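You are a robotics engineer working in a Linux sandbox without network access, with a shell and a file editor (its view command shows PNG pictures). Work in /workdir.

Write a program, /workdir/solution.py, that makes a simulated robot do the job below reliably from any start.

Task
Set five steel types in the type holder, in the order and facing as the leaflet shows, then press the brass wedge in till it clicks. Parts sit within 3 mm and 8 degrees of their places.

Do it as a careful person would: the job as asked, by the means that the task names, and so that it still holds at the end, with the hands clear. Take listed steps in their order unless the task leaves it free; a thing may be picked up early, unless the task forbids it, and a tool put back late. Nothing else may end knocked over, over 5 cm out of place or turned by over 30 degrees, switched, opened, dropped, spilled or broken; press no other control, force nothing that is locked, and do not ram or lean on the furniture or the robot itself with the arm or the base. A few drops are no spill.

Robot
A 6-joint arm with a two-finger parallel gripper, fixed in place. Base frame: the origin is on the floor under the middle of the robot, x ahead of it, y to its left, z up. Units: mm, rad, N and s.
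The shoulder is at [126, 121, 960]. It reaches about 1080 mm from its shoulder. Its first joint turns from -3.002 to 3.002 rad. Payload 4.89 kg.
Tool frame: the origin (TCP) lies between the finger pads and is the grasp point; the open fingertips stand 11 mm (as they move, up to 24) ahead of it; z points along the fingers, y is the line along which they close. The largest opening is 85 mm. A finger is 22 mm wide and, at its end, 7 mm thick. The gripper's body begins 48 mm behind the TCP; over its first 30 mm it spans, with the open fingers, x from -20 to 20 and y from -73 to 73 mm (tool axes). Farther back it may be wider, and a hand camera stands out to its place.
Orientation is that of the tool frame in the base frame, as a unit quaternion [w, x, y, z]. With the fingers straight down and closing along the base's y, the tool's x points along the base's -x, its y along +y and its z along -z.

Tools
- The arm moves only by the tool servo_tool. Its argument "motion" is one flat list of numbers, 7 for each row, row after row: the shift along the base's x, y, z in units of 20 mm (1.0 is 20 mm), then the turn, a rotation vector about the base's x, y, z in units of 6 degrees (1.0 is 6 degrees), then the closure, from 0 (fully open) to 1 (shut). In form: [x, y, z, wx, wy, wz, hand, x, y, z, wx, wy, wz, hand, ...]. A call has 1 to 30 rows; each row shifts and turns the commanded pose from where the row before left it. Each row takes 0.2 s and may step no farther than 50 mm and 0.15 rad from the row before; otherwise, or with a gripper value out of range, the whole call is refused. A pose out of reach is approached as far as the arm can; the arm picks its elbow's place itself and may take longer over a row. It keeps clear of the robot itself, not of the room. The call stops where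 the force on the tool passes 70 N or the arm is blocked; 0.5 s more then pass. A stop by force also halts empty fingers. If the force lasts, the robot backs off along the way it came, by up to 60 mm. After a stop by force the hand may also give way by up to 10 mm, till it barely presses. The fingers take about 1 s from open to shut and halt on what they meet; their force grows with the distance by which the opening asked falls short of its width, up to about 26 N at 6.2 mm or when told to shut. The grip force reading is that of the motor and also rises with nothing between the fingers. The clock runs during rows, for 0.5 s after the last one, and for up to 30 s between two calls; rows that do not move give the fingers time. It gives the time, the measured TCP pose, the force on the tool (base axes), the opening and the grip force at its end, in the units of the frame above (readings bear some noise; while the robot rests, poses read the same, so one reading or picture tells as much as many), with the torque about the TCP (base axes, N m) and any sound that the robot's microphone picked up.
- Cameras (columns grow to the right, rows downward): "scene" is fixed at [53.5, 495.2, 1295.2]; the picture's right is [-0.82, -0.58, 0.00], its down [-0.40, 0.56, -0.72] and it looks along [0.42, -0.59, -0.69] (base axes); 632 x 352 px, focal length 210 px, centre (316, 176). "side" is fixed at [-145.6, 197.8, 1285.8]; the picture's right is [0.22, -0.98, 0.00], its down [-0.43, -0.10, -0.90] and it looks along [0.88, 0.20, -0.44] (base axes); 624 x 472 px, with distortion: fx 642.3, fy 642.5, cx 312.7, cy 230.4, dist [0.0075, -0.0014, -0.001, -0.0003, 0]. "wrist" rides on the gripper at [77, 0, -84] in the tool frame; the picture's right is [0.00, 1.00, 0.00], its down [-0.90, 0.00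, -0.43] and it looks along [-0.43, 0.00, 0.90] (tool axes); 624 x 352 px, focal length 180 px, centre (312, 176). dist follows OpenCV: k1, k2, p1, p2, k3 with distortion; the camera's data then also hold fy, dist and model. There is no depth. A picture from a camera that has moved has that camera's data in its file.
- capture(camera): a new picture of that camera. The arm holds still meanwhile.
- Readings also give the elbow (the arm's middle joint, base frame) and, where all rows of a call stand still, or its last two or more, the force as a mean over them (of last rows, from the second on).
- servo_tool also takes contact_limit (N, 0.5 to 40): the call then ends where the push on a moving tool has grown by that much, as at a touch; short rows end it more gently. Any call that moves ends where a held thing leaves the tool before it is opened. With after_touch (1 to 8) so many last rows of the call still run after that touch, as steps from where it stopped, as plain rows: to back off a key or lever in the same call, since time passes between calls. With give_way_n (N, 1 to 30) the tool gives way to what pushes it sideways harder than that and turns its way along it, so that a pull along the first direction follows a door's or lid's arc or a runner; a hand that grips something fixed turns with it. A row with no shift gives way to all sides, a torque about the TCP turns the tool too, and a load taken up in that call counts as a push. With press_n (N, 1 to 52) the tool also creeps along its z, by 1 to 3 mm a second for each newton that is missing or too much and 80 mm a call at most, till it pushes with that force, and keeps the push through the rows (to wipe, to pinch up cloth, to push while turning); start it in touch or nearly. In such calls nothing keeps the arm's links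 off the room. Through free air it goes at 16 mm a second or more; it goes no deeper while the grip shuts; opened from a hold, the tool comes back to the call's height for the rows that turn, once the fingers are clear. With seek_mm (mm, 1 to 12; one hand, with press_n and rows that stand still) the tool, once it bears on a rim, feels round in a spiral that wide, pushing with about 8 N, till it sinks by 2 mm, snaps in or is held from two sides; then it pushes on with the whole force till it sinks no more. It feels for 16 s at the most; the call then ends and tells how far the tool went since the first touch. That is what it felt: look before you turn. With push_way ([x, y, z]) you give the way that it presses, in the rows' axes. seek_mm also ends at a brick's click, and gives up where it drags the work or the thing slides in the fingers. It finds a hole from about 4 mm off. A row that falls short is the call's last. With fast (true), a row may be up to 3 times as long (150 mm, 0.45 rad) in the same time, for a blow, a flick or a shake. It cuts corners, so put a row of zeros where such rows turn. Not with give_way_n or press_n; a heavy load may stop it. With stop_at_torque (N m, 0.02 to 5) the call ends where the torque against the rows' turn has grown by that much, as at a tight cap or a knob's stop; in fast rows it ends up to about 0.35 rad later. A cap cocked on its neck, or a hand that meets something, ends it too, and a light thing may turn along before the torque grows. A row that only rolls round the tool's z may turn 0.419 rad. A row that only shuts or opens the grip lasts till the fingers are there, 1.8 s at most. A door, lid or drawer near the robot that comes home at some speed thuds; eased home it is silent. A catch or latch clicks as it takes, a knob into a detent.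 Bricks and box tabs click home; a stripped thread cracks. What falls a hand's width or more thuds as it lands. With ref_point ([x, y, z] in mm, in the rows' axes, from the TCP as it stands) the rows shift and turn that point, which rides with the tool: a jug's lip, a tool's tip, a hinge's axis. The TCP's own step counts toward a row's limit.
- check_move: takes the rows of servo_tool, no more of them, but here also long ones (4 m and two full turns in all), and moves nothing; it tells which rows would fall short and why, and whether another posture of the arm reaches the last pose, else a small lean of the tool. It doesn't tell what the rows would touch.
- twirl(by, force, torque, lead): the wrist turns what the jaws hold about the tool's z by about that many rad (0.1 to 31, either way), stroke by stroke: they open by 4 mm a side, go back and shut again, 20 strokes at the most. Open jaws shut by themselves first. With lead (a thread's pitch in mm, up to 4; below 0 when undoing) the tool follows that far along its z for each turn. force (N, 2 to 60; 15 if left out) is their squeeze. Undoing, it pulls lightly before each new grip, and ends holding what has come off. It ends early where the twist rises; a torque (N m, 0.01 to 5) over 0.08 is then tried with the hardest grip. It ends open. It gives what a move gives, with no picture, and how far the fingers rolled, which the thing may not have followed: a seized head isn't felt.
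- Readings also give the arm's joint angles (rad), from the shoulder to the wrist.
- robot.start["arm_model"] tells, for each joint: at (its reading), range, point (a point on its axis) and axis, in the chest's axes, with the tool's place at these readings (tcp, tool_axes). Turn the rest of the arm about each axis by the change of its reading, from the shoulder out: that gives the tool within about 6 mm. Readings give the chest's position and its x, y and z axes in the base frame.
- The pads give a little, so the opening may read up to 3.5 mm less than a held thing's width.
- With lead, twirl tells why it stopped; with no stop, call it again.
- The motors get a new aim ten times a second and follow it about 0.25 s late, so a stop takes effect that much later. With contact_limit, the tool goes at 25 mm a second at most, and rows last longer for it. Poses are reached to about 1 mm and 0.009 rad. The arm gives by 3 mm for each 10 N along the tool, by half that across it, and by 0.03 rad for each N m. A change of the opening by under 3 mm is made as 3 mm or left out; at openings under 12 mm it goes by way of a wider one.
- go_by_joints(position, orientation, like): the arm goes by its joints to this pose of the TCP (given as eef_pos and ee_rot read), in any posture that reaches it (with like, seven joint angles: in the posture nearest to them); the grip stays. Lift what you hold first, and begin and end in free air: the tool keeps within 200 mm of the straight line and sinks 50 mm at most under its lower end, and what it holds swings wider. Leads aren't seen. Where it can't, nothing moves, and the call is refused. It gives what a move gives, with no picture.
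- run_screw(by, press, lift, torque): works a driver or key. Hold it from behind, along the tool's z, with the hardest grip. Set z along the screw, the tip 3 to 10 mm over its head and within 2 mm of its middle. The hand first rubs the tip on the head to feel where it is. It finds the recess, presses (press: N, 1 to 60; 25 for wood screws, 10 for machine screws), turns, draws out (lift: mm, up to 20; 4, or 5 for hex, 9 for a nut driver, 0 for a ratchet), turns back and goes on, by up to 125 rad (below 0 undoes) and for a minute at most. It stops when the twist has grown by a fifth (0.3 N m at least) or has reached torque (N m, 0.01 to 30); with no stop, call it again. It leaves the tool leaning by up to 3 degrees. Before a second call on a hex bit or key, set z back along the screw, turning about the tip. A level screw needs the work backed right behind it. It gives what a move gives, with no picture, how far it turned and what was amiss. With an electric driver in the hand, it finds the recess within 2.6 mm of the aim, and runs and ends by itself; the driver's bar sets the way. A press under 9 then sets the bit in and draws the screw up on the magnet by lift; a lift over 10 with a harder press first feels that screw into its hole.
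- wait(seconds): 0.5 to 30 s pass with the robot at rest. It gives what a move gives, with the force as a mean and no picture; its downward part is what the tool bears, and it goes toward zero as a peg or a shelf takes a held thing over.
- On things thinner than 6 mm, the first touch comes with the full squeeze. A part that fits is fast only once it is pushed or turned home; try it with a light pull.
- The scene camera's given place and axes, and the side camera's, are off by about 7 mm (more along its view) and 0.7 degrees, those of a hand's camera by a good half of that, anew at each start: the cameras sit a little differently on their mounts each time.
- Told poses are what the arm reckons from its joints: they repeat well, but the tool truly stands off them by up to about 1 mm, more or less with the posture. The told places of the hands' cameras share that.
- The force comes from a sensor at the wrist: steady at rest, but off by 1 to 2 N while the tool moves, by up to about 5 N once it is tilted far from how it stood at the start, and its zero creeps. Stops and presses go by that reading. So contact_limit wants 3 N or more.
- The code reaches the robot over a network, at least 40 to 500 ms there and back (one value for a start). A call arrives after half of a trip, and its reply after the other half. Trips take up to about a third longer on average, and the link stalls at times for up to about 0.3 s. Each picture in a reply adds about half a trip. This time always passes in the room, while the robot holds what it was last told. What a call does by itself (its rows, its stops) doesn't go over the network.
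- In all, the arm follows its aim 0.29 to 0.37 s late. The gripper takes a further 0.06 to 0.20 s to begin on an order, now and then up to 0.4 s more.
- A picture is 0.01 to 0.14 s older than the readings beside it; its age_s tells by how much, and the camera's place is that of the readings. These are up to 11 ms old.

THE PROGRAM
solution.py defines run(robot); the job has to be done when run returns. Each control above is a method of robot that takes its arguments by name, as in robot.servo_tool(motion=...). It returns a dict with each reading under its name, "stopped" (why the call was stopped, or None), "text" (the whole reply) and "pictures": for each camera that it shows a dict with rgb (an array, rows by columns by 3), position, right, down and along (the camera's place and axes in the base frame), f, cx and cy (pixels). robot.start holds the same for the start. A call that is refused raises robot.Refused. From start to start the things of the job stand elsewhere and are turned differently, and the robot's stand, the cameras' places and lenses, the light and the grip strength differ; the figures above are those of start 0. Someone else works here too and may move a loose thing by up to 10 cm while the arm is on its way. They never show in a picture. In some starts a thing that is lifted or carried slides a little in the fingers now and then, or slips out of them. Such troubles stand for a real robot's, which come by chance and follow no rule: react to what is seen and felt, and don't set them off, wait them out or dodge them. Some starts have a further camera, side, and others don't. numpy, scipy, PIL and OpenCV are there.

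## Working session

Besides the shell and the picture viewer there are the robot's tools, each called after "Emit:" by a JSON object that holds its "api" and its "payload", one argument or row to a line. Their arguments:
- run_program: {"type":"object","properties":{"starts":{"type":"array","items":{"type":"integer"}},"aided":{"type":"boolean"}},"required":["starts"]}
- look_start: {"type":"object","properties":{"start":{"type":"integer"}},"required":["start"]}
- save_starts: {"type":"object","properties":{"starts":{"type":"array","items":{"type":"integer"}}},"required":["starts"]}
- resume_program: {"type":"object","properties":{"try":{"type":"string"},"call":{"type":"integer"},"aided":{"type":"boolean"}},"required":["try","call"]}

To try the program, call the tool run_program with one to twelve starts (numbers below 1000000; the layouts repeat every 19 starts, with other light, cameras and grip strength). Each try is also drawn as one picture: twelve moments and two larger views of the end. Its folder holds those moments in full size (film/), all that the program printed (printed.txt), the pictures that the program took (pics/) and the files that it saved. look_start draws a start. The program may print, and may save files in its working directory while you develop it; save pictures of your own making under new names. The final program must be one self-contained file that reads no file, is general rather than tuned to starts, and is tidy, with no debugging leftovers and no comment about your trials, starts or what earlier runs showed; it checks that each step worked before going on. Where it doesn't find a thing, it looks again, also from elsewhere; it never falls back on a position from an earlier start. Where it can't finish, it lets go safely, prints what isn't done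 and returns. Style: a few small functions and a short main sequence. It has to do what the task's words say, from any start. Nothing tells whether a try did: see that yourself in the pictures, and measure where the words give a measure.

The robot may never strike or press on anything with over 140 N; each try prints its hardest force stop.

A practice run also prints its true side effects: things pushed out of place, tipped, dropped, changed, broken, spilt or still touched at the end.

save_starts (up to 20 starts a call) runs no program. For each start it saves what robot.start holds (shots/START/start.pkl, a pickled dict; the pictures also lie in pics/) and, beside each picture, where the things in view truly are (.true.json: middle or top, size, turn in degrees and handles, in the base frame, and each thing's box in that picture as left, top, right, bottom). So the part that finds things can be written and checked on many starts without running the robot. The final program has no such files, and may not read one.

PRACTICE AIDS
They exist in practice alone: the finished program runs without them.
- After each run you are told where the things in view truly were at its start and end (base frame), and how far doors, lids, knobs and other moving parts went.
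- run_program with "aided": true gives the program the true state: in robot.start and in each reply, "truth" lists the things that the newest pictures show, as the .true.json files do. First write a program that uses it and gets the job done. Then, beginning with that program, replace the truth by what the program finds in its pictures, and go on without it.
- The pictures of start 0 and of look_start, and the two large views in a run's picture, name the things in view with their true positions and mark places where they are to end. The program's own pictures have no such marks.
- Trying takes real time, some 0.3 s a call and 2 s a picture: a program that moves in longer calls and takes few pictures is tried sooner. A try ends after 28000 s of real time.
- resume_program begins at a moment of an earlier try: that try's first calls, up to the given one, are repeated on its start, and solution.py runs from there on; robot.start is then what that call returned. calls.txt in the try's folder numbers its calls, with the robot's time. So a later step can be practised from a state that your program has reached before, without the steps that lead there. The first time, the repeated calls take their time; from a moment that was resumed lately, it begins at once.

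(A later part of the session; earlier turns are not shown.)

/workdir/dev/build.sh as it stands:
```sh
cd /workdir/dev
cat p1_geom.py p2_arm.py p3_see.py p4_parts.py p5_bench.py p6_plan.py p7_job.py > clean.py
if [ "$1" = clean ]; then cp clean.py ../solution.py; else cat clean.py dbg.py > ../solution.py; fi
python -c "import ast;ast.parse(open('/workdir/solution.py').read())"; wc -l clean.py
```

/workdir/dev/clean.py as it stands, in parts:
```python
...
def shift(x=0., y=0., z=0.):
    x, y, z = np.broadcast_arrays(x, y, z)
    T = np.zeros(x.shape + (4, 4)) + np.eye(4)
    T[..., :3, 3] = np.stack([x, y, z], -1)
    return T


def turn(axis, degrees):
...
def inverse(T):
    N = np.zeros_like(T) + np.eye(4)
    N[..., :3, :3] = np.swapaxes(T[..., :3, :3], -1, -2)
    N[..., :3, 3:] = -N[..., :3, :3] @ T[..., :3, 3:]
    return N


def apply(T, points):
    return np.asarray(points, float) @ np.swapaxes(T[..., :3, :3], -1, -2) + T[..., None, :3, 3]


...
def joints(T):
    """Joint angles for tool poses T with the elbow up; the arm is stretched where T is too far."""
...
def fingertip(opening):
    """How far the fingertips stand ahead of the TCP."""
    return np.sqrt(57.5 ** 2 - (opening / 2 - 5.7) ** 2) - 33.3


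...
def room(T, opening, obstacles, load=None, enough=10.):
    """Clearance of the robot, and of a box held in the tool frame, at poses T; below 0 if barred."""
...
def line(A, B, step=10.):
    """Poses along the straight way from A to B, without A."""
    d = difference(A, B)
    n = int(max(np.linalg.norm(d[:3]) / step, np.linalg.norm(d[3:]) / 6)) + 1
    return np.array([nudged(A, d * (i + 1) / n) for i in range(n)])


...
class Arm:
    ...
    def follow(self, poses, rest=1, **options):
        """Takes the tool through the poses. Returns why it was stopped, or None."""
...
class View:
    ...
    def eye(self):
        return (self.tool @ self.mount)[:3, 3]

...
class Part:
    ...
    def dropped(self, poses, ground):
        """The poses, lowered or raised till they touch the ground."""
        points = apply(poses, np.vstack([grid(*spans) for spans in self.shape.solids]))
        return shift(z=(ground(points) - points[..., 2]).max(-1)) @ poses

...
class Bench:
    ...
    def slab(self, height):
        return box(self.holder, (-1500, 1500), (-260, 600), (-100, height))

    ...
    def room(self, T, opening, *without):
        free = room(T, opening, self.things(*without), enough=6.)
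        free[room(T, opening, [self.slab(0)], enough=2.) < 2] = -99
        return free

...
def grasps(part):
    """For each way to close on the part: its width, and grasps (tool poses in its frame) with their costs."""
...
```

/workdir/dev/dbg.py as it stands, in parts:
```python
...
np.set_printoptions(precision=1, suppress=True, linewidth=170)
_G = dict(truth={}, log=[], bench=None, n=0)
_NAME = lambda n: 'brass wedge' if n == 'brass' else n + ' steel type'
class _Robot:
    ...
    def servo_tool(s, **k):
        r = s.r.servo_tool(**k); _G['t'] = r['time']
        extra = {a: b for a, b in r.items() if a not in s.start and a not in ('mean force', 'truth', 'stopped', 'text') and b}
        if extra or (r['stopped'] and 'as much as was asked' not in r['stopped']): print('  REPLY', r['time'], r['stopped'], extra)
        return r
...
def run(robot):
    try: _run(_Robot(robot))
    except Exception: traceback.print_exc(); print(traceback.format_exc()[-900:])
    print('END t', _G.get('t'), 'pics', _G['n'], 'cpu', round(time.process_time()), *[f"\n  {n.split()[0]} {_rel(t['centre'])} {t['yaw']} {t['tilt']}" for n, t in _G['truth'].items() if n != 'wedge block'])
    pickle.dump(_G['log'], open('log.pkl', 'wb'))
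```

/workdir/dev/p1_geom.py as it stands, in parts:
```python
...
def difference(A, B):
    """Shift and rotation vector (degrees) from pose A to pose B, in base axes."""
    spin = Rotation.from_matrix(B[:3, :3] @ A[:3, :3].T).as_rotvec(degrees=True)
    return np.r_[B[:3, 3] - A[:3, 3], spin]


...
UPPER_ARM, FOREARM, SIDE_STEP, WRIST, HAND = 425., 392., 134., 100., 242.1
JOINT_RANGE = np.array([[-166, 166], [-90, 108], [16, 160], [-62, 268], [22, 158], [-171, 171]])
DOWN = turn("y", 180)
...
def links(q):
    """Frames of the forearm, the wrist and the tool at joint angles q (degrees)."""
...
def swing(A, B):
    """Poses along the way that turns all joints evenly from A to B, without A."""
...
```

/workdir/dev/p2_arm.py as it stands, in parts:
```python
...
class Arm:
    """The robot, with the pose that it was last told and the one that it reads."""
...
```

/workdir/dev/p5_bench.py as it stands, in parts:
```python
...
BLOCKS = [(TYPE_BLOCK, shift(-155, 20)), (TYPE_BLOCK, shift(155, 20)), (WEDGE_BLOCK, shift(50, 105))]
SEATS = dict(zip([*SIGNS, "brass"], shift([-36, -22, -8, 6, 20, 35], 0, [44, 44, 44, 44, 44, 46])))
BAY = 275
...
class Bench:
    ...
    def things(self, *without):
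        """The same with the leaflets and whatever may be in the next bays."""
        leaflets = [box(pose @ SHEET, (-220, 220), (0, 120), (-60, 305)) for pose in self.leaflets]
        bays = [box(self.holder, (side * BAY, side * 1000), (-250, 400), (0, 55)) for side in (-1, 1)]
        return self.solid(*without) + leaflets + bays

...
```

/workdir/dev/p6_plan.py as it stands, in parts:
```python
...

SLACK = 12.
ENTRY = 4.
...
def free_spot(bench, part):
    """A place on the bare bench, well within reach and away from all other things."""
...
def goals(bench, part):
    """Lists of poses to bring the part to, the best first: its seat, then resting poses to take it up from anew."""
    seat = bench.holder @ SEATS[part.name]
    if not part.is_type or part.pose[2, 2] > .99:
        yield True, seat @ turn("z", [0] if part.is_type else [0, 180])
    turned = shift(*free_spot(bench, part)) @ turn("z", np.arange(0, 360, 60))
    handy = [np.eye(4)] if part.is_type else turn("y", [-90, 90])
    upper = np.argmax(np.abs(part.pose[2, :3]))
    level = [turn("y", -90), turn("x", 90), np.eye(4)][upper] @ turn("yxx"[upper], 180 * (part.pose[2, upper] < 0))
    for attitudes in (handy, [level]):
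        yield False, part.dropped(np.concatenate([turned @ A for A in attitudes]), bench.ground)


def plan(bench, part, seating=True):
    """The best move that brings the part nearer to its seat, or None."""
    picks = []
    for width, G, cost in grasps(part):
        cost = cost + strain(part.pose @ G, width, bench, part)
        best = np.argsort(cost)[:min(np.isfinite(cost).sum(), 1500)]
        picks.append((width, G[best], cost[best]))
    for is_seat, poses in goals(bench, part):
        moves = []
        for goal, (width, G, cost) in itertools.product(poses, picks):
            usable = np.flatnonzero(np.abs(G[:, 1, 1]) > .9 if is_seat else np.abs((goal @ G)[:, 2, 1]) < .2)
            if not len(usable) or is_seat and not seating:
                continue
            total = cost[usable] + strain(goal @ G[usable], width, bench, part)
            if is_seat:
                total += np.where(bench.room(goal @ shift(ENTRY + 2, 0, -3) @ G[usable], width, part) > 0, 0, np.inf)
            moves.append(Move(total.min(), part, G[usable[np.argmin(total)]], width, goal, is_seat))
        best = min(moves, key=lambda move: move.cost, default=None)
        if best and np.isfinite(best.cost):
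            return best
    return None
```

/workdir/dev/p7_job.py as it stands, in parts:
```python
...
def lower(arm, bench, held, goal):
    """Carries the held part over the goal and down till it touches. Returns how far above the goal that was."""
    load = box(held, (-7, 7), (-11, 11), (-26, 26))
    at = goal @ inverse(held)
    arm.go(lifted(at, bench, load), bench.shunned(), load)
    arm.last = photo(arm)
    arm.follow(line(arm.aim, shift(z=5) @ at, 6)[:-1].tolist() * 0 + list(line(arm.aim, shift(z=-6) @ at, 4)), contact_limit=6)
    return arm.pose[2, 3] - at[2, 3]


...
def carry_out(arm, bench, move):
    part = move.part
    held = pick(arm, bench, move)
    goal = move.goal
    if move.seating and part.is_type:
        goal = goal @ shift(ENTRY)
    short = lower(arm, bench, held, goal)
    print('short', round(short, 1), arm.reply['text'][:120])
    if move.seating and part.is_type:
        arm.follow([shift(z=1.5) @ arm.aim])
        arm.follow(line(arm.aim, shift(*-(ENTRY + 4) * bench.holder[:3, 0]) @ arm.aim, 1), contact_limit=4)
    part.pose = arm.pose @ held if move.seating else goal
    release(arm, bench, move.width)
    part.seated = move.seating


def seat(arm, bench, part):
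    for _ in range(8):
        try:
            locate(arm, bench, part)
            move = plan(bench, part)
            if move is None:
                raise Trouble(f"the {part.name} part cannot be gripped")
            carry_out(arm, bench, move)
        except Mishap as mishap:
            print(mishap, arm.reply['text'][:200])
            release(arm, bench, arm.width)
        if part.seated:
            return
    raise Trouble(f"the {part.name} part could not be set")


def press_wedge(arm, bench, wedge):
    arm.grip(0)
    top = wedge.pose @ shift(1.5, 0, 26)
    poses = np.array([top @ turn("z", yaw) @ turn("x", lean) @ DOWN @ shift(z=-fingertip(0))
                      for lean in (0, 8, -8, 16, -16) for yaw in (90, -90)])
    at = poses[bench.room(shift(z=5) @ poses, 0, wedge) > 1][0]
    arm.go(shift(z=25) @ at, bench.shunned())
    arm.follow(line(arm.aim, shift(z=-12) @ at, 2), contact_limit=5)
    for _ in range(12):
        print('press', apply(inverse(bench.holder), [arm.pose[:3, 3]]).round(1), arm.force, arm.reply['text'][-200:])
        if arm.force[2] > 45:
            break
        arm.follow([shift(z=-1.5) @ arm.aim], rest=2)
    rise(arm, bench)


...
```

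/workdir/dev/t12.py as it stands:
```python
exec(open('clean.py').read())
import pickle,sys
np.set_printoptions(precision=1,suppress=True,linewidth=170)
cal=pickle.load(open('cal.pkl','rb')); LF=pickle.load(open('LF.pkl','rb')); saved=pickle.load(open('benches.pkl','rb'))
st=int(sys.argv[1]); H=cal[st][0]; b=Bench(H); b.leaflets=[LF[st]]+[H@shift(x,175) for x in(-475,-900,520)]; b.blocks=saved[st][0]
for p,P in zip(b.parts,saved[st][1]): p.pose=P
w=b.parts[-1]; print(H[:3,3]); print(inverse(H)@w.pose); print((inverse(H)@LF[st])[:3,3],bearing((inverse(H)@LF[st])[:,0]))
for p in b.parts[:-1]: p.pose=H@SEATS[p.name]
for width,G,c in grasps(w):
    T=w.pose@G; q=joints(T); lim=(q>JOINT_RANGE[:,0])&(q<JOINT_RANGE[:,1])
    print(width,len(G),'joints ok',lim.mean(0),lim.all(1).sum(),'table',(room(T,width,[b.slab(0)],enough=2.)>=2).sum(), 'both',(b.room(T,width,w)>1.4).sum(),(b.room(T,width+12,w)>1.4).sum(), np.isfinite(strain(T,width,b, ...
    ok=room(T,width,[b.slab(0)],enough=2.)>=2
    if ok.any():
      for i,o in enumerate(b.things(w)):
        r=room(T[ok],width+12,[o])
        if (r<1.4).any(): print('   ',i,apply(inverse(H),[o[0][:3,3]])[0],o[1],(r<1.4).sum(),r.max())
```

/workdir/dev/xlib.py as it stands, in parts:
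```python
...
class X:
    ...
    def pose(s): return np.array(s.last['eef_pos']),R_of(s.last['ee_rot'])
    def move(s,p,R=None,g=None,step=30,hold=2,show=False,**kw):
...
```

```bash
cd /workdir/dev && python - <<'E'
import re
s=open('p6_plan.py').read()
s=s.replace("SLACK = 12.","SLACK = 9.")
old=s[s.index("    turned = shift(*free_spot"):s.index("def plan(")]
new='''    spot = free_spot(bench, part)
    turned = shift(*spot) @ turn("z", np.arange(0, 360, 60))
    upper = np.argmax(np.abs(part.pose[2, :3]))
    level = [turn("y", -90), turn("x", 90), np.eye(4)][upper] @ turn("yxx"[upper], 180 * (part.pose[2, upper] < 0))
    if part.is_type and part.pose[2, 2] < .99:
        yield False, part.dropped(turned, bench.ground)
    if not part.is_type and upper != 0:
        yield False, part.dropped(np.concatenate([turned @ turn("y", a) for a in (-90, 90)]), bench.ground)
    if not part.is_type and upper == 1:
        yield False, bench.blocks[2] @ shift(z=32) @ turn("z", [0, 90, 180, 270])
    if np.linalg.norm(spot[:2] - part.pose[:2, 3]) > 20:
        yield False, part.dropped(turned @ level, bench.ground)


'''
s=s.replace(old,new)
open('p6_plan.py','w').write(s)
s=open('p5_bench.py').read()
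s=s.replace("20, 35], 0,","20, 36], 0,").replace("(side * BAY, side * 1000), (-250, 400), (0, 55))","(side * BAY, side * 1000), (-250, 400), (0, 55 if side < 0 else 25))")
open('p5_bench.py','w').write(s)
s=open('p7_job.py').read()
s=s.replace("arm.follow(line(arm.aim, shift(z=5) @ at, 6)[:-1].tolist() * 0 + list(line(arm.aim, shift(z=-6) @ at, 4)), contact_limit=6)","arm.follow(line(arm.aim, shift(z=-6) @ at, 4), contact_limit=6)")
s=s.replace("print('short', round(short, 1), arm.reply['text'][:120])","print('  short', round(short, 1))").replace("print(mishap, arm.reply['text'][:200])","print(mishap, arm.width)")
s=s.replace("arm.force, arm.reply['text'][-200:])\n        if arm.force[2] > 45:","arm.force)\n        if arm.force[2] > 45 or arm.reply.get('heard'):").replace("range(12):","range(16):")
s=s.replace("""    if move.seating and part.is_type:
        arm.follow([shift(z=1.5) @ arm.aim])
""","""    if move.seating and part.is_type:
        arm.follow([shift(z=1.5) @ arm.aim])
""").replace("""    part.pose = arm.pose @ held if""","""    print('  at', apply(inverse(bench.holder @ SEATS[part.name]), [(arm.pose @ held)[:3, 3]])[0].round(1))
    part.pose = arm.pose @ held if""")
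open('p7_job.py','w').write(s)
s=open('dbg.py').read()
s=s.replace("""if a not in s.start and a not in ('mean force', 'truth', 'stopped', 'text') and b}""","""if a not in s.start and a not in ('mean force', 'truth', 'stopped', 'text') and b and not a.startswith('joints allow')}""")
s=s.replace("_G = dict(","""import builtins
def print(*a, **k):
    with open('dbg.txt', 'a') as f: builtins.print(*a, file=f, **k)
_G = dict(""")
s=s.replace("traceback.print_exc(); print(traceback.format_exc()[-900:])","print(traceback.format_exc()[-700:]); builtins.print(traceback.format_exc()[-100:])")
open('dbg.py','w').write(s)
E
sh build.sh && python t11.py 3 9 1
```

```text
1003 clean.py
1: blue[S 2.6 w14 0/0 [ 6.  0. 11.]] green[S 2.6 w14 0/0 [ 6.  0. 11.]] yellow[S 4.0 w14 0/0 [ 6.  0. 13.]] brass[m 0.1 w52 0/0 [4. 6. 0.]] brass[S 3.1 w22 50/40 [-4.  0.  9.]] 7
3: blue[m -1.4 w14 20/20 [  0.   5. -15.]] brass[m -0.5 w52 0/0 [-3. -8.  0.]] brass[m 0.3 w14 40/50 [0. 0. 5.]] 15
9: brass NONE 8
```

```bash
cd /workdir/dev && sed -i 's/width+12/width+SLACK/g' t12.py && cat >> t12.py <<'E'
for width,G,c in grasps(w):
    T=w.pose@G; ok=room(T,width,[b.slab(0)],enough=2.)>=2
    tl=np.degrees(np.arccos(-T[:,2,2]))
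    for i in np.flatnonzero(ok)[:45:3]:
        print(width,round(tl[i]),apply(G[i],[(0,0,fingertip(width))])[0],[ (b.room(shift(z=h)@T[i:i+1],o,w)[0].round(1)) for h,o in [(0,width),(0,width+9),(25,width+9),(55,width+9),(90,width+9)]], joints(T[i])[2].round())
E
python t12.py 9 | sed 's/np.float64//g'
```

```text
[680.3 403.4 740. ]
[[  0.    1.    0.  218.1]
 [ -0.    0.   -1.  106.1]
 [ -1.    0.    0.    6.7]
 [  0.    0.    0.    1. ]]
[ 21.2 206.6   0. ] 13.056571809353152
22 3046 joints ok [1.  1.  0.3 1.  1.  1. ] 854 table 41 both 0 0 0
    11 [154.8  20.1  10.6] [42.  44.  10.7] 7 10.0
    15 [176.8  -3.9  30. ] [ 7.  7. 24.] 13 10.0
    16 [176.8  44.1  30. ] [ 7.  7. 24.] 41 0.8564606809618809
    37 [637.5  75.   12.5] [362.5 325.   12.5] 6 9.625552073087354
52 2258 joints ok [1.  1.  0.4 1.  1.  1. ] 822 table 4 both 2 4 0
    16 [176.8  44.1  30. ] [ 7.  7. 24.] 2 2.3416798718228726
22 30 [-1.7  0.  18.4] [(-10.5), (-10.0), (6.0), (6.0), (6.0)] 21.0
22 30 [-3.   0.  12.2] [(-5.1), (-5.1), (6.0), (6.0), (-99.0)] 19.0
22 30 [-1.   0.   7.6] [(-2.1), (-2.1), (6.0), (-99.0), (-99.0)] 18.0
22 40 [-3.5  0.  16.4] [(-15.4), (-14.8), (3.4), (6.0), (6.0)] 30.0
22 40 [-2.7  0.   7.9] [(-12.7), (-12.7), (6.0), (6.0), (6.0)] 28.0
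22 50 [-5.6  0.  10.1] [(-19.9), (-19.3), (1.8), (6.0), (6.0)] 33.0
22 50 [-4.1  0.   3.6] [(-20.1), (-20.1), (0.2), (6.0), (6.0)] 32.0
22 60 [-5.8  0.   9.4] [(-20.3), (-19.7), (-7.2), (6.0), (6.0)] 34.0
22 60 [-5.4  0.   2.7] [(-26.3), (-25.7), (-7.9), (6.0), (6.0)] 33.0
22 40 [-3.1  0.   4.4] [(-9.7), (-9.7), (6.0), (6.0), (6.0)] 27.0
22 40 [-3.9  0.  12.8] [(-15.7), (-15.7), (6.0), (6.0), (6.0)] 29.0
22 30 [-0.8  0.   4. ] [(0.9), (0.9), (-99.0), (-99.0), (-99.0)] 16.0
22 30 [-3.   0.  12.2] [(-5.1), (-5.1), (6.0), (6.0), (-99.0)] 19.0
22 30 [-1.5  0.  14.8] [(-8.1), (-8.1), (6.0), (6.0), (-99.0)] 20.0
52 20 [0.  6.6 0. ] [(2.3), (2.3), (6.0), (6.0), (-99.0)] 19.0
52 20 [0.  6.6 0. ] [(2.3), (2.3), (6.0), (6.0), (-99.0)] 19.0
```

```bash
cd /workdir/dev && cat p1_geom.py p2_arm.py > ../solution.py && cat >> ../solution.py <<'E'
def run(robot):
    arm=Arm(robot); np.set_printoptions(precision=1,suppress=True)
    q=joints(arm.pose); 
    for a in (30,20,16,13,10,8,6,4):
        T=links(np.array([-20,68-a/2,a,68+a/2+25,90,0.]))[2]
        s=arm.follow(swing(arm.aim,T) if a==30 else line(arm.aim,T,2),rest=2)
        print(a,s,difference(T,arm.pose),np.degrees(arm.reply['joint angles']),T[2,3].round())
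E
```

```text
(no output)
```

Emit:
{"api": "run_program", "payload": {
  "starts": [9],
  "aided": true
}}

```text
start 9: the program ran to its end; ended at 16 s after 8 calls; force stops 0; side effects: none; picture: runs/011_start9/film.png
truly, at the start (base frame, mm): white steel type middle [614.0, 496.0, 764.0], turned 119.0 degrees; blue steel type middle [674.0, 496.0, 764.0], turned -68.0 degrees; green steel type middle [623.0, 305.0, 764.0], turned -5.0 degrees; yellow steel type middle [872.0, 319.0, 764.0], turned 6.0 degrees; red steel type middle [442.0, 393.0, 764.0], turned -6.0 degrees; brass wedge middle [899.0, 508.0, 747.0], turned 90.0 degrees; bearing roller middle [371.0, 333.0, 756.0], turned 0.0 degrees; type block middle [525.0, 423.0, 751.0], turned 0.0 degrees; bearing roller middle [329.0, 333.0, 756.0], turned 0.0 degrees; bearing roller middle [371.0, 373.0, 756.0], turned 0.0 degrees; purple steel type middle [503.0, 447.0, 770.0], turned 0.0 degrees; roller block middle [350.0, 373.0, 746.0], turned 0.0 degrees; bearing roller middle [329.0, 373.0, 756.0], turned 0.0 degrees; bearing roller middle [371.0, 413.0, 756.0], turned 0.0 degrees; bearing roller middle [329.0, 413.0, 756.0], turned 0.0 degrees
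truly, at the end (base frame, mm): white steel type middle [614.0, 496.0, 764.0], turned 119.0 degrees; blue steel type middle [674.0, 496.0, 764.0], turned -68.0 degrees; green steel type middle [623.0, 305.0, 764.0], turned -5.0 degrees; yellow steel type middle [872.0, 319.0, 764.0], turned 6.0 degrees; red steel type middle [442.0, 393.0, 764.0], turned -6.0 degrees; brass wedge middle [899.0, 508.0, 747.0], turned 90.0 degrees
30 None [ 0.1  0.  -0.1 -0.1  0.   0.2] [-20.   53.    0.   30.1 108.1  90.   -0.2] 1086.0
20 None [ 0.1  0.4 -0.6 -0.1  0.   0.2] [-20.   57.9   0.   20.3 103.3  90.   -0.2] 1090.0
16 None [ 0.2  0.3  0.3 -0.1  0.   0.2] [-20.   60.    0.   16.1 101.1  90.   -0.2] 1090.0
13 None [-0.6  0.1  0.  -0.1  0.   0.2] [-20.   61.1   0.   13.8 100.   90.   -0.2] 1090.0
10 None [-0.2 -0.5 -0.3 -0.1  0.   0.2] [-20.   62.7   0.   10.7  98.5  89.9  -0.3] 1090.0
8 None [-0.3  0.  -0.1 -0.1 -0.1  0.2] [-20.   63.4   0.    9.2  97.7  90.   -0.2] 1090.0
6 None [-0.5  0.5 -0.1 -0.1 -0.1  0.2] [-20.   64.3   0.    7.4  96.8  90.   -0.2] 1090.0
4 None [-0.3  0.5  0.3 -0.1 -0.1  0.2] [-20.   65.4   0.    5.2  95.7  90.   -0.2] 1090.0
```

```bash
cd /workdir/dev && sed -i 's/\[16, 160\]/[9, 160]/' p1_geom.py && sh build.sh && python t11.py 9
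```

```text
1003 clean.py
9: brass[m 3.4 w52 20/20 [0. 7. 0.]] brass[S 3.1 w22 50/40 [-4.  0.  9.]] 9
```

Emit:
{"api": "run_program", "payload": {
  "starts": [0,1,2,3,4,6,7,9,11],
  "aided": true
}}

```text
start 0: the program ran to its end; ended at 423 s after 193 calls; force stops 0; side effects: none; picture: runs/012_start0/film.png
truly, at the start (base frame, mm): white steel type middle [541.0, 253.0, 764.0], turned 21.0 degrees; blue steel type middle [655.0, 433.0, 772.0], turned -26.0 degrees; green steel type middle [438.0, 405.0, 764.0], turned 149.0 degrees; yellow steel type middle [662.0, 309.0, 764.0], turned -10.0 degrees; red steel type middle [742.0, 282.0, 764.0], turned -158.0 degrees; brass wedge middle [608.0, 317.0, 747.0], turned -13.0 degrees
truly, at the end (base frame, mm): white steel type middle [644.0, 403.0, 784.0], turned 0.0 degrees; blue steel type middle [658.0, 403.0, 784.0], turned 0.0 degrees; green steel type middle [672.0, 403.0, 784.0], turned 0.0 degrees; yellow steel type middle [686.0, 403.0, 784.0], turned 0.0 degrees; red steel type middle [700.0, 403.0, 784.0], turned 0.0 degrees; brass wedge middle [716.0, 403.0, 786.0], turned -180.0 degrees; wedge block middle [730.0, 508.0, 752.0], turned 0.0 degrees; type block middle [835.0, 423.0, 751.0], turned 0.0 degrees; orange steel type middle [857.0, 399.0, 770.0], turned 0.0 degrees; pink steel type middle [857.0, 447.0, 770.0], turned -90.0 degrees; type block middle [525.0, 423.0, 751.0], turned 0.0 degrees; purple steel type middle [503.0, 447.0, 770.0], turned 0.0 degrees; leaflet middle [752.0, 709.0, 873.0], turned -1.0 degrees; bearing roller middle [371.0, 413.0, 756.0], turned 0.0 degrees; bearing roller middle [371.0, 373.0, 756.0], turned 0.0 degrees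; bearing roller middle [371.0, 333.0, 756.0], turned 0.0 degrees

start 1: the program ran to its end; ended at 205 s after 85 calls; force stops 0; side effects: none; picture: runs/012_start1/film.png
truly, at the start (base frame, mm): white steel type middle [808.0, 568.0, 764.0], turned 57.0 degrees; blue steel type middle [791.0, 369.0, 764.0], turned -136.0 degrees; green steel type middle [709.0, 336.0, 764.0], turned -170.0 degrees; yellow steel type middle [674.0, 422.0, 772.0], turned 104.0 degrees; red steel type middle [567.0, 549.0, 764.0], turned -46.0 degrees; brass wedge middle [695.0, 519.0, 747.0], turned -9.0 degrees; bearing roller middle [371.0, 383.0, 756.0], turned 0.0 degrees; type block middle [525.0, 473.0, 751.0], turned 0.0 degrees; purple steel type middle [503.0, 497.0, 770.0], turned 0.0 degrees; bearing roller middle [371.0, 423.0, 756.0], turned 0.0 degrees
truly, at the end (base frame, mm): white steel type middle [644.0, 453.0, 784.0], turned 0.0 degrees; blue steel type middle [575.0, 302.0, 764.0], turned 0.0 degrees; green steel type middle [709.0, 336.0, 764.0], turned -170.0 degrees; yellow steel type middle [674.0, 422.0, 772.0], turned 104.0 degrees; red steel type middle [567.0, 549.0, 764.0], turned -46.0 degrees; brass wedge middle [695.0, 519.0, 747.0], turned -9.0 degrees; type block middle [525.0, 473.0, 751.0], turned 0.0 degrees; purple steel type middle [503.0, 497.0, 770.0], turned 0.0 degrees; bearing roller middle [371.0, 383.0, 756.0], turned 0.0 degrees; bearing roller middle [371.0, 423.0, 756.0], turned 0.0 degrees; bearing roller middle [371.0, 463.0, 756.0], turned 0.0 degrees; roller block middle [350.0, 423.0, 746.0], turned 0.0 degrees; bearing roller middle [329.0, 383.0, 756.0], turned 0.0 degrees; wedge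 block middle [726.0, 551.0, 752.0], turned -4.0 degrees; bearing roller middle [329.0, 423.0, 756.0], turned 0.0 degrees; bearing roller middle [329.0, 463.0, 756.0], turned 0.0 degrees
uble(f"the {part.name} part cannot be gripped")
<run_path>.Trouble: the blue part cannot be gripped

start 2: the program ran to its end; ended at 458 s after 194 calls; force stops 0; side effects: none; picture: runs/012_start2/film.png
truly, at the start (base frame, mm): white steel type middle [880.0, 382.0, 764.0], turned 140.0 degrees; blue steel type middle [749.0, 545.0, 764.0], turned 142.0 degrees; green steel type middle [547.0, 342.0, 764.0], turned 109.0 degrees; yellow steel type middle [609.0, 605.0, 764.0], turned 100.0 degrees; red steel type middle [721.0, 598.0, 764.0], turned -4.0 degrees; brass wedge middle [685.0, 559.0, 747.0], turned -95.0 degrees; bearing roller middle [429.0, 423.0, 756.0], turned 0.0 degrees; bearing roller middle [429.0, 463.0, 756.0], turned 0.0 degrees; bearing roller middle [429.0, 383.0, 756.0], turned 0.0 degrees; roller block middle [450.0, 423.0, 746.0], turned 0.0 degrees; bearing roller middle [471.0, 423.0, 756.0], turned 0.0 degrees; bearing roller middle [471.0, 463.0, 756.0], turned 0.0 degrees; bearing roller middle [471.0, 383.0, 756.0], turned 0.0 degrees; flanged inner race middle [200.0, 398.0, 758.0], turned 0.0 degrees; brass cage middle [205.0, 498.0, 749.0], turned 10.0 degrees; black end plate middle [435.0, 543.0, 744.0], turned 180.0 degrees
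truly, at the end (base frame, mm): white steel type middle [744.0, 452.0, 784.0], turned 0.0 degrees; blue steel type middle [758.0, 453.0, 784.0], turned 0.0 degrees; green steel type middle [772.0, 453.0, 784.0], turned 0.0 degrees; yellow steel type middle [786.0, 452.0, 784.0], turned 0.0 degrees; red steel type middle [800.0, 452.0, 784.0], turned 0.0 degrees; brass wedge middle [816.0, 453.0, 786.0], turned 180.0 degrees; wedge block middle [830.0, 558.0, 752.0], turned 0.0 degrees; type block middle [935.0, 473.0, 751.0], turned 0.0 degrees; orange steel type middle [957.0, 449.0, 770.0], turned 0.0 degrees; pink steel type middle [957.0, 497.0, 770.0], turned -90.0 degrees; type block middle [625.0, 473.0, 751.0], turned 0.0 degrees; purple steel type middle [603.0, 497.0, 770.0], turned 0.0 degrees; leaflet middle [794.0, 764.0, 873.0], turned -8.0 degrees; bearing roller middle [471.0, 463.0, 756.0], turned 0.0 degrees; bearing roller middle [471.0, 423.0, 756.0], turned 0.0 degrees; bearing roller middle [471.0, 383.0, 756.0], turned 0.0 degrees

start 3: the program ran to its end; ended at 421 s after 186 calls; force stops 0; side effects: none; picture: runs/012_start3/film.png
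truly, at the start (base frame, mm): white steel type middle [568.0, 635.0, 764.0], turned -157.0 degrees; blue steel type middle [788.0, 647.0, 764.0], turned 177.0 degrees; green steel type middle [791.0, 406.0, 764.0], turned 85.0 degrees; yellow steel type middle [631.0, 618.0, 764.0], turned 176.0 degrees; red steel type middle [800.0, 353.0, 764.0], turned 11.0 degrees; brass wedge middle [704.0, 450.0, 750.0], turned -86.0 degrees; bearing roller middle [371.0, 433.0, 756.0], turned 0.0 degrees; bearing roller middle [329.0, 433.0, 756.0], turned 0.0 degrees; bearing roller middle [371.0, 473.0, 756.0], turned 0.0 degrees; type block middle [525.0, 523.0, 751.0], turned 0.0 degrees; roller block middle [350.0, 473.0, 746.0], turned 0.0 degrees; bearing roller middle [329.0, 473.0, 756.0], turned 0.0 degrees; purple steel type middle [503.0, 547.0, 770.0], turned 0.0 degrees; bearing roller middle [371.0, 513.0, 756.0], turned 0.0 degrees; bearing roller middle [329.0, 513.0, 756.0], turned 0.0 degrees
truly, at the end (base frame, mm): white steel type middle [644.0, 503.0, 784.0], turned 0.0 degrees; blue steel type middle [658.0, 503.0, 784.0], turned 0.0 degrees; green steel type middle [672.0, 503.0, 784.0], turned 0.0 degrees; yellow steel type middle [686.0, 503.0, 784.0], turned 0.0 degrees; red steel type middle [700.0, 503.0, 784.0], turned 0.0 degrees; brass wedge middle [704.0, 450.0, 750.0], turned -86.0 degrees; leaflet middle [676.0, 824.0, 873.0], turned -16.0 degrees; wedge block middle [730.0, 608.0, 752.0], turned 0.0 degrees; purple steel type middle [503.0, 547.0, 770.0], turned 0.0 degrees; type block middle [525.0, 523.0, 751.0], turned 0.0 degrees; pink steel type middle [857.0, 547.0, 770.0], turned -90.0 degrees; type block middle [835.0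, 523.0, 751.0], turned 0.0 degrees; bearing roller middle [371.0, 513.0, 756.0], turned 0.0 degrees; orange steel type middle [857.0, 499.0, 770.0], turned 0.0 degrees; bearing roller middle [371.0, 473.0, 756.0], turned 0.0 degrees; leaflet middle [215.0, 777.0, 873.0], turned 0.0 degrees
ble(f"the {part.name} part cannot be gripped")
<run_path>.Trouble: the brass part cannot be gripped

start 4: the program ran to its end; ended at 314 s after 142 calls; force stops 0; side effects: none; picture: runs/012_start4/film.png
truly, at the start (base frame, mm): white steel type middle [581.0, 470.0, 747.0], turned -95.0 degrees; blue steel type middle [719.0, 437.0, 772.0], turned -146.0 degrees; green steel type middle [631.0, 353.0, 764.0], turned 110.0 degrees; yellow steel type middle [638.0, 548.0, 764.0], turned 149.0 degrees; red steel type middle [676.0, 293.0, 764.0], turned -14.0 degrees; brass wedge middle [594.0, 526.0, 747.0], turned -92.0 degrees; purple steel type middle [503.0, 447.0, 770.0], turned 0.0 degrees; bearing roller middle [371.0, 373.0, 756.0], turned 0.0 degrees; bearing roller middle [371.0, 413.0, 756.0], turned 0.0 degrees; bearing roller middle [371.0, 333.0, 756.0], turned 0.0 degrees; type block middle [525.0, 423.0, 751.0], turned 0.0 degrees; bearing roller middle [329.0, 373.0, 756.0], turned 0.0 degrees; bearing roller middle [329.0, 413.0, 756.0], turned 0.0 degrees; bearing roller middle [329.0, 333.0, 756.0], turned 0.0 degrees; roller block middle [350.0, 373.0, 746.0], turned 0.0 degrees; black end plate middle [335.0, 493.0, 744.0], turned 180.0 degrees
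truly, at the end (base frame, mm): white steel type middle [581.0, 470.0, 747.0], turned -95.0 degrees; blue steel type middle [719.0, 437.0, 772.0], turned -146.0 degrees; green steel type middle [631.0, 353.0, 764.0], turned 110.0 degrees; yellow steel type middle [638.0, 548.0, 764.0], turned 149.0 degrees; red steel type middle [676.0, 293.0, 764.0], turned -14.0 degrees; brass wedge middle [594.0, 526.0, 747.0], turned -92.0 degrees; black end plate middle [335.0, 493.0, 744.0], turned 180.0 degrees; purple steel type middle [503.0, 447.0, 770.0], turned 0.0 degrees; leaflet middle [215.0, 677.0, 873.0], turned 0.0 degrees; bearing roller middle [371.0, 413.0, 756.0], turned 0.0 degrees; bearing roller middle [329.0, 413.0, 756.0], turned 0.0 degrees; type block middle [525.0, 423.0, 751.0], turned 0.0 degrees; bearing roller middle [371.0, 373.0, 756.0], turned 0.0 degrees; roller block middle [350.0, 373.0, 746.0], turned 0.0 degrees; bearing roller middle [329.0, 373.0, 756.0], turned 0.0 degrees; leaflet middle [658.0, 723.0, 873.0], turned 5.0 degrees
ise Trouble(f"the {part.name} part was not found")
<run_path>.Trouble: the white part was not found

start 6: the program ran to its end; ended at 532 s after 241 calls; force stops 0; side effects: none; picture: runs/012_start6/film.png
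truly, at the start (base frame, mm): white steel type middle [805.0, 419.0, 772.0], turned 77.0 degrees; blue steel type middle [691.0, 529.0, 764.0], turned 100.0 degrees; green steel type middle [743.0, 568.0, 764.0], turned 96.0 degrees; yellow steel type middle [750.0, 614.0, 764.0], turned -14.0 degrees; red steel type middle [777.0, 359.0, 764.0], turned 21.0 degrees; brass wedge middle [588.0, 346.0, 747.0], turned -117.0 degrees; bearing roller middle [471.0, 383.0, 756.0], turned 0.0 degrees; bearing roller middle [471.0, 423.0, 756.0], turned 0.0 degrees; bearing roller middle [429.0, 383.0, 756.0], turned 0.0 degrees; roller block middle [450.0, 423.0, 746.0], turned 0.0 degrees; bearing roller middle [429.0, 423.0, 756.0], turned 0.0 degrees; purple steel type middle [603.0, 497.0, 770.0], turned 0.0 degrees; bearing roller middle [471.0, 463.0, 756.0], turned 0.0 degrees; type block middle [625.0, 473.0, 751.0], turned 0.0 degrees; bearing roller middle [429.0, 463.0, 756.0], turned 0.0 degrees; black end plate middle [435.0, 543.0, 744.0], turned 180.0 degrees
truly, at the end (base frame, mm): white steel type middle [744.0, 453.0, 784.0], turned 0.0 degrees; blue steel type middle [758.0, 453.0, 784.0], turned 0.0 degrees; green steel type middle [772.0, 453.0, 784.0], turned 0.0 degrees; yellow steel type middle [786.0, 453.0, 784.0], turned 0.0 degrees; red steel type middle [800.0, 453.0, 784.0], turned 0.0 degrees; brass wedge middle [816.0, 453.0, 786.0], turned 180.0 degrees; wedge block middle [830.0, 558.0, 752.0], turned 0.0 degrees; type block middle [935.0, 473.0, 751.0], turned 0.0 degrees; orange steel type middle [957.0, 449.0, 770.0], turned 0.0 degrees; pink steel type middle [957.0, 497.0, 770.0], turned -90.0 degrees; type block middle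 [625.0, 473.0, 751.0], turned 0.0 degrees; purple steel type middle [603.0, 497.0, 770.0], turned 0.0 degrees; leaflet middle [765.0, 776.0, 873.0], turned -9.0 degrees; bearing roller middle [471.0, 463.0, 756.0], turned 0.0 degrees; bearing roller middle [471.0, 423.0, 756.0], turned 0.0 degrees; bearing roller middle [471.0, 383.0, 756.0], turned 0.0 degrees

start 7: the program ran to its end; ended at 112 s after 50 calls; force stops 0; side effects: none; picture: runs/012_start7/film.png
truly, at the start (base frame, mm): white steel type middle [637.0, 517.0, 747.0], turned 104.0 degrees; blue steel type middle [702.0, 380.0, 764.0], turned -160.0 degrees; green steel type middle [612.0, 588.0, 764.0], turned -156.0 degrees; yellow steel type middle [545.0, 308.0, 764.0], turned -177.0 degrees; red steel type middle [491.0, 556.0, 764.0], turned 99.0 degrees; brass wedge middle [441.0, 561.0, 747.0], turned -102.0 degrees; bearing roller middle [279.0, 463.0, 756.0], turned 0.0 degrees; bearing roller middle [279.0, 423.0, 756.0], turned 0.0 degrees; bearing roller middle [321.0, 463.0, 756.0], turned 0.0 degrees; bearing roller middle [279.0, 383.0, 756.0], turned 0.0 degrees; black end plate middle [285.0, 543.0, 744.0], turned 180.0 degrees; bearing roller middle [321.0, 423.0, 756.0], turned 0.0 degrees; leaflet middle [165.0, 727.0, 873.0], turned 0.0 degrees; roller block middle [300.0, 423.0, 746.0], turned 0.0 degrees; brass cage middle [55.0, 498.0, 749.0], turned 10.0 degrees; bearing roller middle [321.0, 383.0, 756.0], turned 0.0 degrees
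truly, at the end (base frame, mm): white steel type middle [543.0, 338.0, 747.0], turned -36.0 degrees; blue steel type middle [702.0, 380.0, 764.0], turned -160.0 degrees; green steel type middle [612.0, 588.0, 764.0], turned -156.0 degrees; yellow steel type middle [544.0, 308.0, 764.0], turned -169.0 degrees; red steel type middle [491.0, 556.0, 764.0], turned 99.0 degrees; brass wedge middle [441.0, 561.0, 747.0], turned -102.0 degrees; type block middle [475.0, 473.0, 751.0], turned 0.0 degrees; orange steel type middle [807.0, 449.0, 770.0], turned 0.0 degrees; type block middle [785.0, 473.0, 751.0], turned 0.0 degrees; purple steel type middle [453.0, 497.0, 770.0], turned 0.0 degrees; pink steel type middle [807.0, 497.0, 770.0], turned -90.0 degrees; wedge block middle [680.0, 558.0, 752.0], turned 0.0 degrees; bearing roller middle [321.0, 383.0, 756.0], turned 0.0 degrees; bearing roller middle [321.0, 423.0, 756.0], turned 0.0 degrees; bearing roller middle [321.0, 463.0, 756.0], turned 0.0 degrees; roller block middle [300.0, 423.0, 746.0], turned 0.0 degrees
topped: stopped in row 16: the held thing left the tool; the commanded pose is now the measured one

start 9: the program ran to its end; ended at 415 s after 191 calls; force stops 0; side effects: none; picture: runs/012_start9/film.png
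truly, at the start (base frame, mm): white steel type middle [614.0, 496.0, 764.0], turned 119.0 degrees; blue steel type middle [674.0, 496.0, 764.0], turned -68.0 degrees; green steel type middle [623.0, 305.0, 764.0], turned -5.0 degrees; yellow steel type middle [872.0, 319.0, 764.0], turned 6.0 degrees; red steel type middle [442.0, 393.0, 764.0], turned -6.0 degrees; brass wedge middle [899.0, 508.0, 747.0], turned 90.0 degrees; bearing roller middle [371.0, 333.0, 756.0], turned 0.0 degrees; type block middle [525.0, 423.0, 751.0], turned 0.0 degrees; bearing roller middle [329.0, 333.0, 756.0], turned 0.0 degrees; bearing roller middle [371.0, 373.0, 756.0], turned 0.0 degrees; purple steel type middle [503.0, 447.0, 770.0], turned 0.0 degrees; roller block middle [350.0, 373.0, 746.0], turned 0.0 degrees; bearing roller middle [329.0, 373.0, 756.0], turned 0.0 degrees; bearing roller middle [371.0, 413.0, 756.0], turned 0.0 degrees; bearing roller middle [329.0, 413.0, 756.0], turned 0.0 degrees
truly, at the end (base frame, mm): white steel type middle [644.0, 403.0, 784.0], turned 0.0 degrees; blue steel type middle [658.0, 403.0, 784.0], turned 0.0 degrees; green steel type middle [672.0, 403.0, 784.0], turned 0.0 degrees; yellow steel type middle [686.0, 403.0, 784.0], turned 0.0 degrees; red steel type middle [700.0, 403.0, 784.0], turned 0.0 degrees; brass wedge middle [716.0, 403.0, 786.0], turned 180.0 degrees; wedge block middle [730.0, 508.0, 752.0], turned 0.0 degrees; type block middle [835.0, 423.0, 751.0], turned 0.0 degrees; orange steel type middle [857.0, 399.0, 770.0], turned 0.0 degrees; pink steel type middle [857.0, 447.0, 770.0], turned -90.0 degrees; type block middle [525.0, 423.0, 751.0], turned 0.0 degrees; purple steel type middle [503.0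, 447.0, 770.0], turned 0.0 degrees; leaflet middle [680.0, 704.0, 873.0], turned 13.0 degrees; bearing roller middle [371.0, 413.0, 756.0], turned 0.0 degrees; bearing roller middle [371.0, 373.0, 756.0], turned 0.0 degrees; bearing roller middle [371.0, 333.0, 756.0], turned 0.0 degrees

start 11: the program ran to its end; ended at 378 s after 172 calls; force stops 0; side effects: none; picture: runs/012_start11/film.png
truly, at the start (base frame, mm): white steel type middle [769.0, 384.0, 764.0], turned -53.0 degrees; blue steel type middle [531.0, 614.0, 764.0], turned 128.0 degrees; green steel type middle [666.0, 661.0, 764.0], turned -28.0 degrees; yellow steel type middle [602.0, 598.0, 764.0], turned 35.0 degrees; red steel type middle [800.0, 598.0, 764.0], turned 1.0 degrees; brass wedge middle [662.0, 410.0, 747.0], turned 103.0 degrees
truly, at the end (base frame, mm): white steel type middle [594.0, 503.0, 784.0], turned 0.0 degrees; blue steel type middle [608.0, 503.0, 784.0], turned 0.0 degrees; green steel type middle [622.0, 503.0, 784.0], turned 0.0 degrees; yellow steel type middle [636.0, 503.0, 784.0], turned 0.0 degrees; red steel type middle [650.0, 503.0, 784.0], turned 0.0 degrees; brass wedge middle [666.0, 503.0, 786.0], turned -180.0 degrees; wedge block middle [680.0, 608.0, 752.0], turned 0.0 degrees; type block middle [785.0, 523.0, 751.0], turned 0.0 degrees; orange steel type middle [807.0, 499.0, 770.0], turned 0.0 degrees; pink steel type middle [807.0, 547.0, 770.0], turned -90.0 degrees; type block middle [475.0, 523.0, 751.0], turned 0.0 degrees; purple steel type middle [453.0, 547.0, 770.0], turned 0.0 degrees; leaflet middle [690.0, 816.0, 873.0], turned 10.0 degrees; bearing roller middle [321.0, 513.0, 756.0], turned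 0.0 degrees; bearing roller middle [321.0, 473.0, 756.0], turned 0.0 degrees; bearing roller middle [321.0, 433.0, 756.0], turned 0.0 degrees
```

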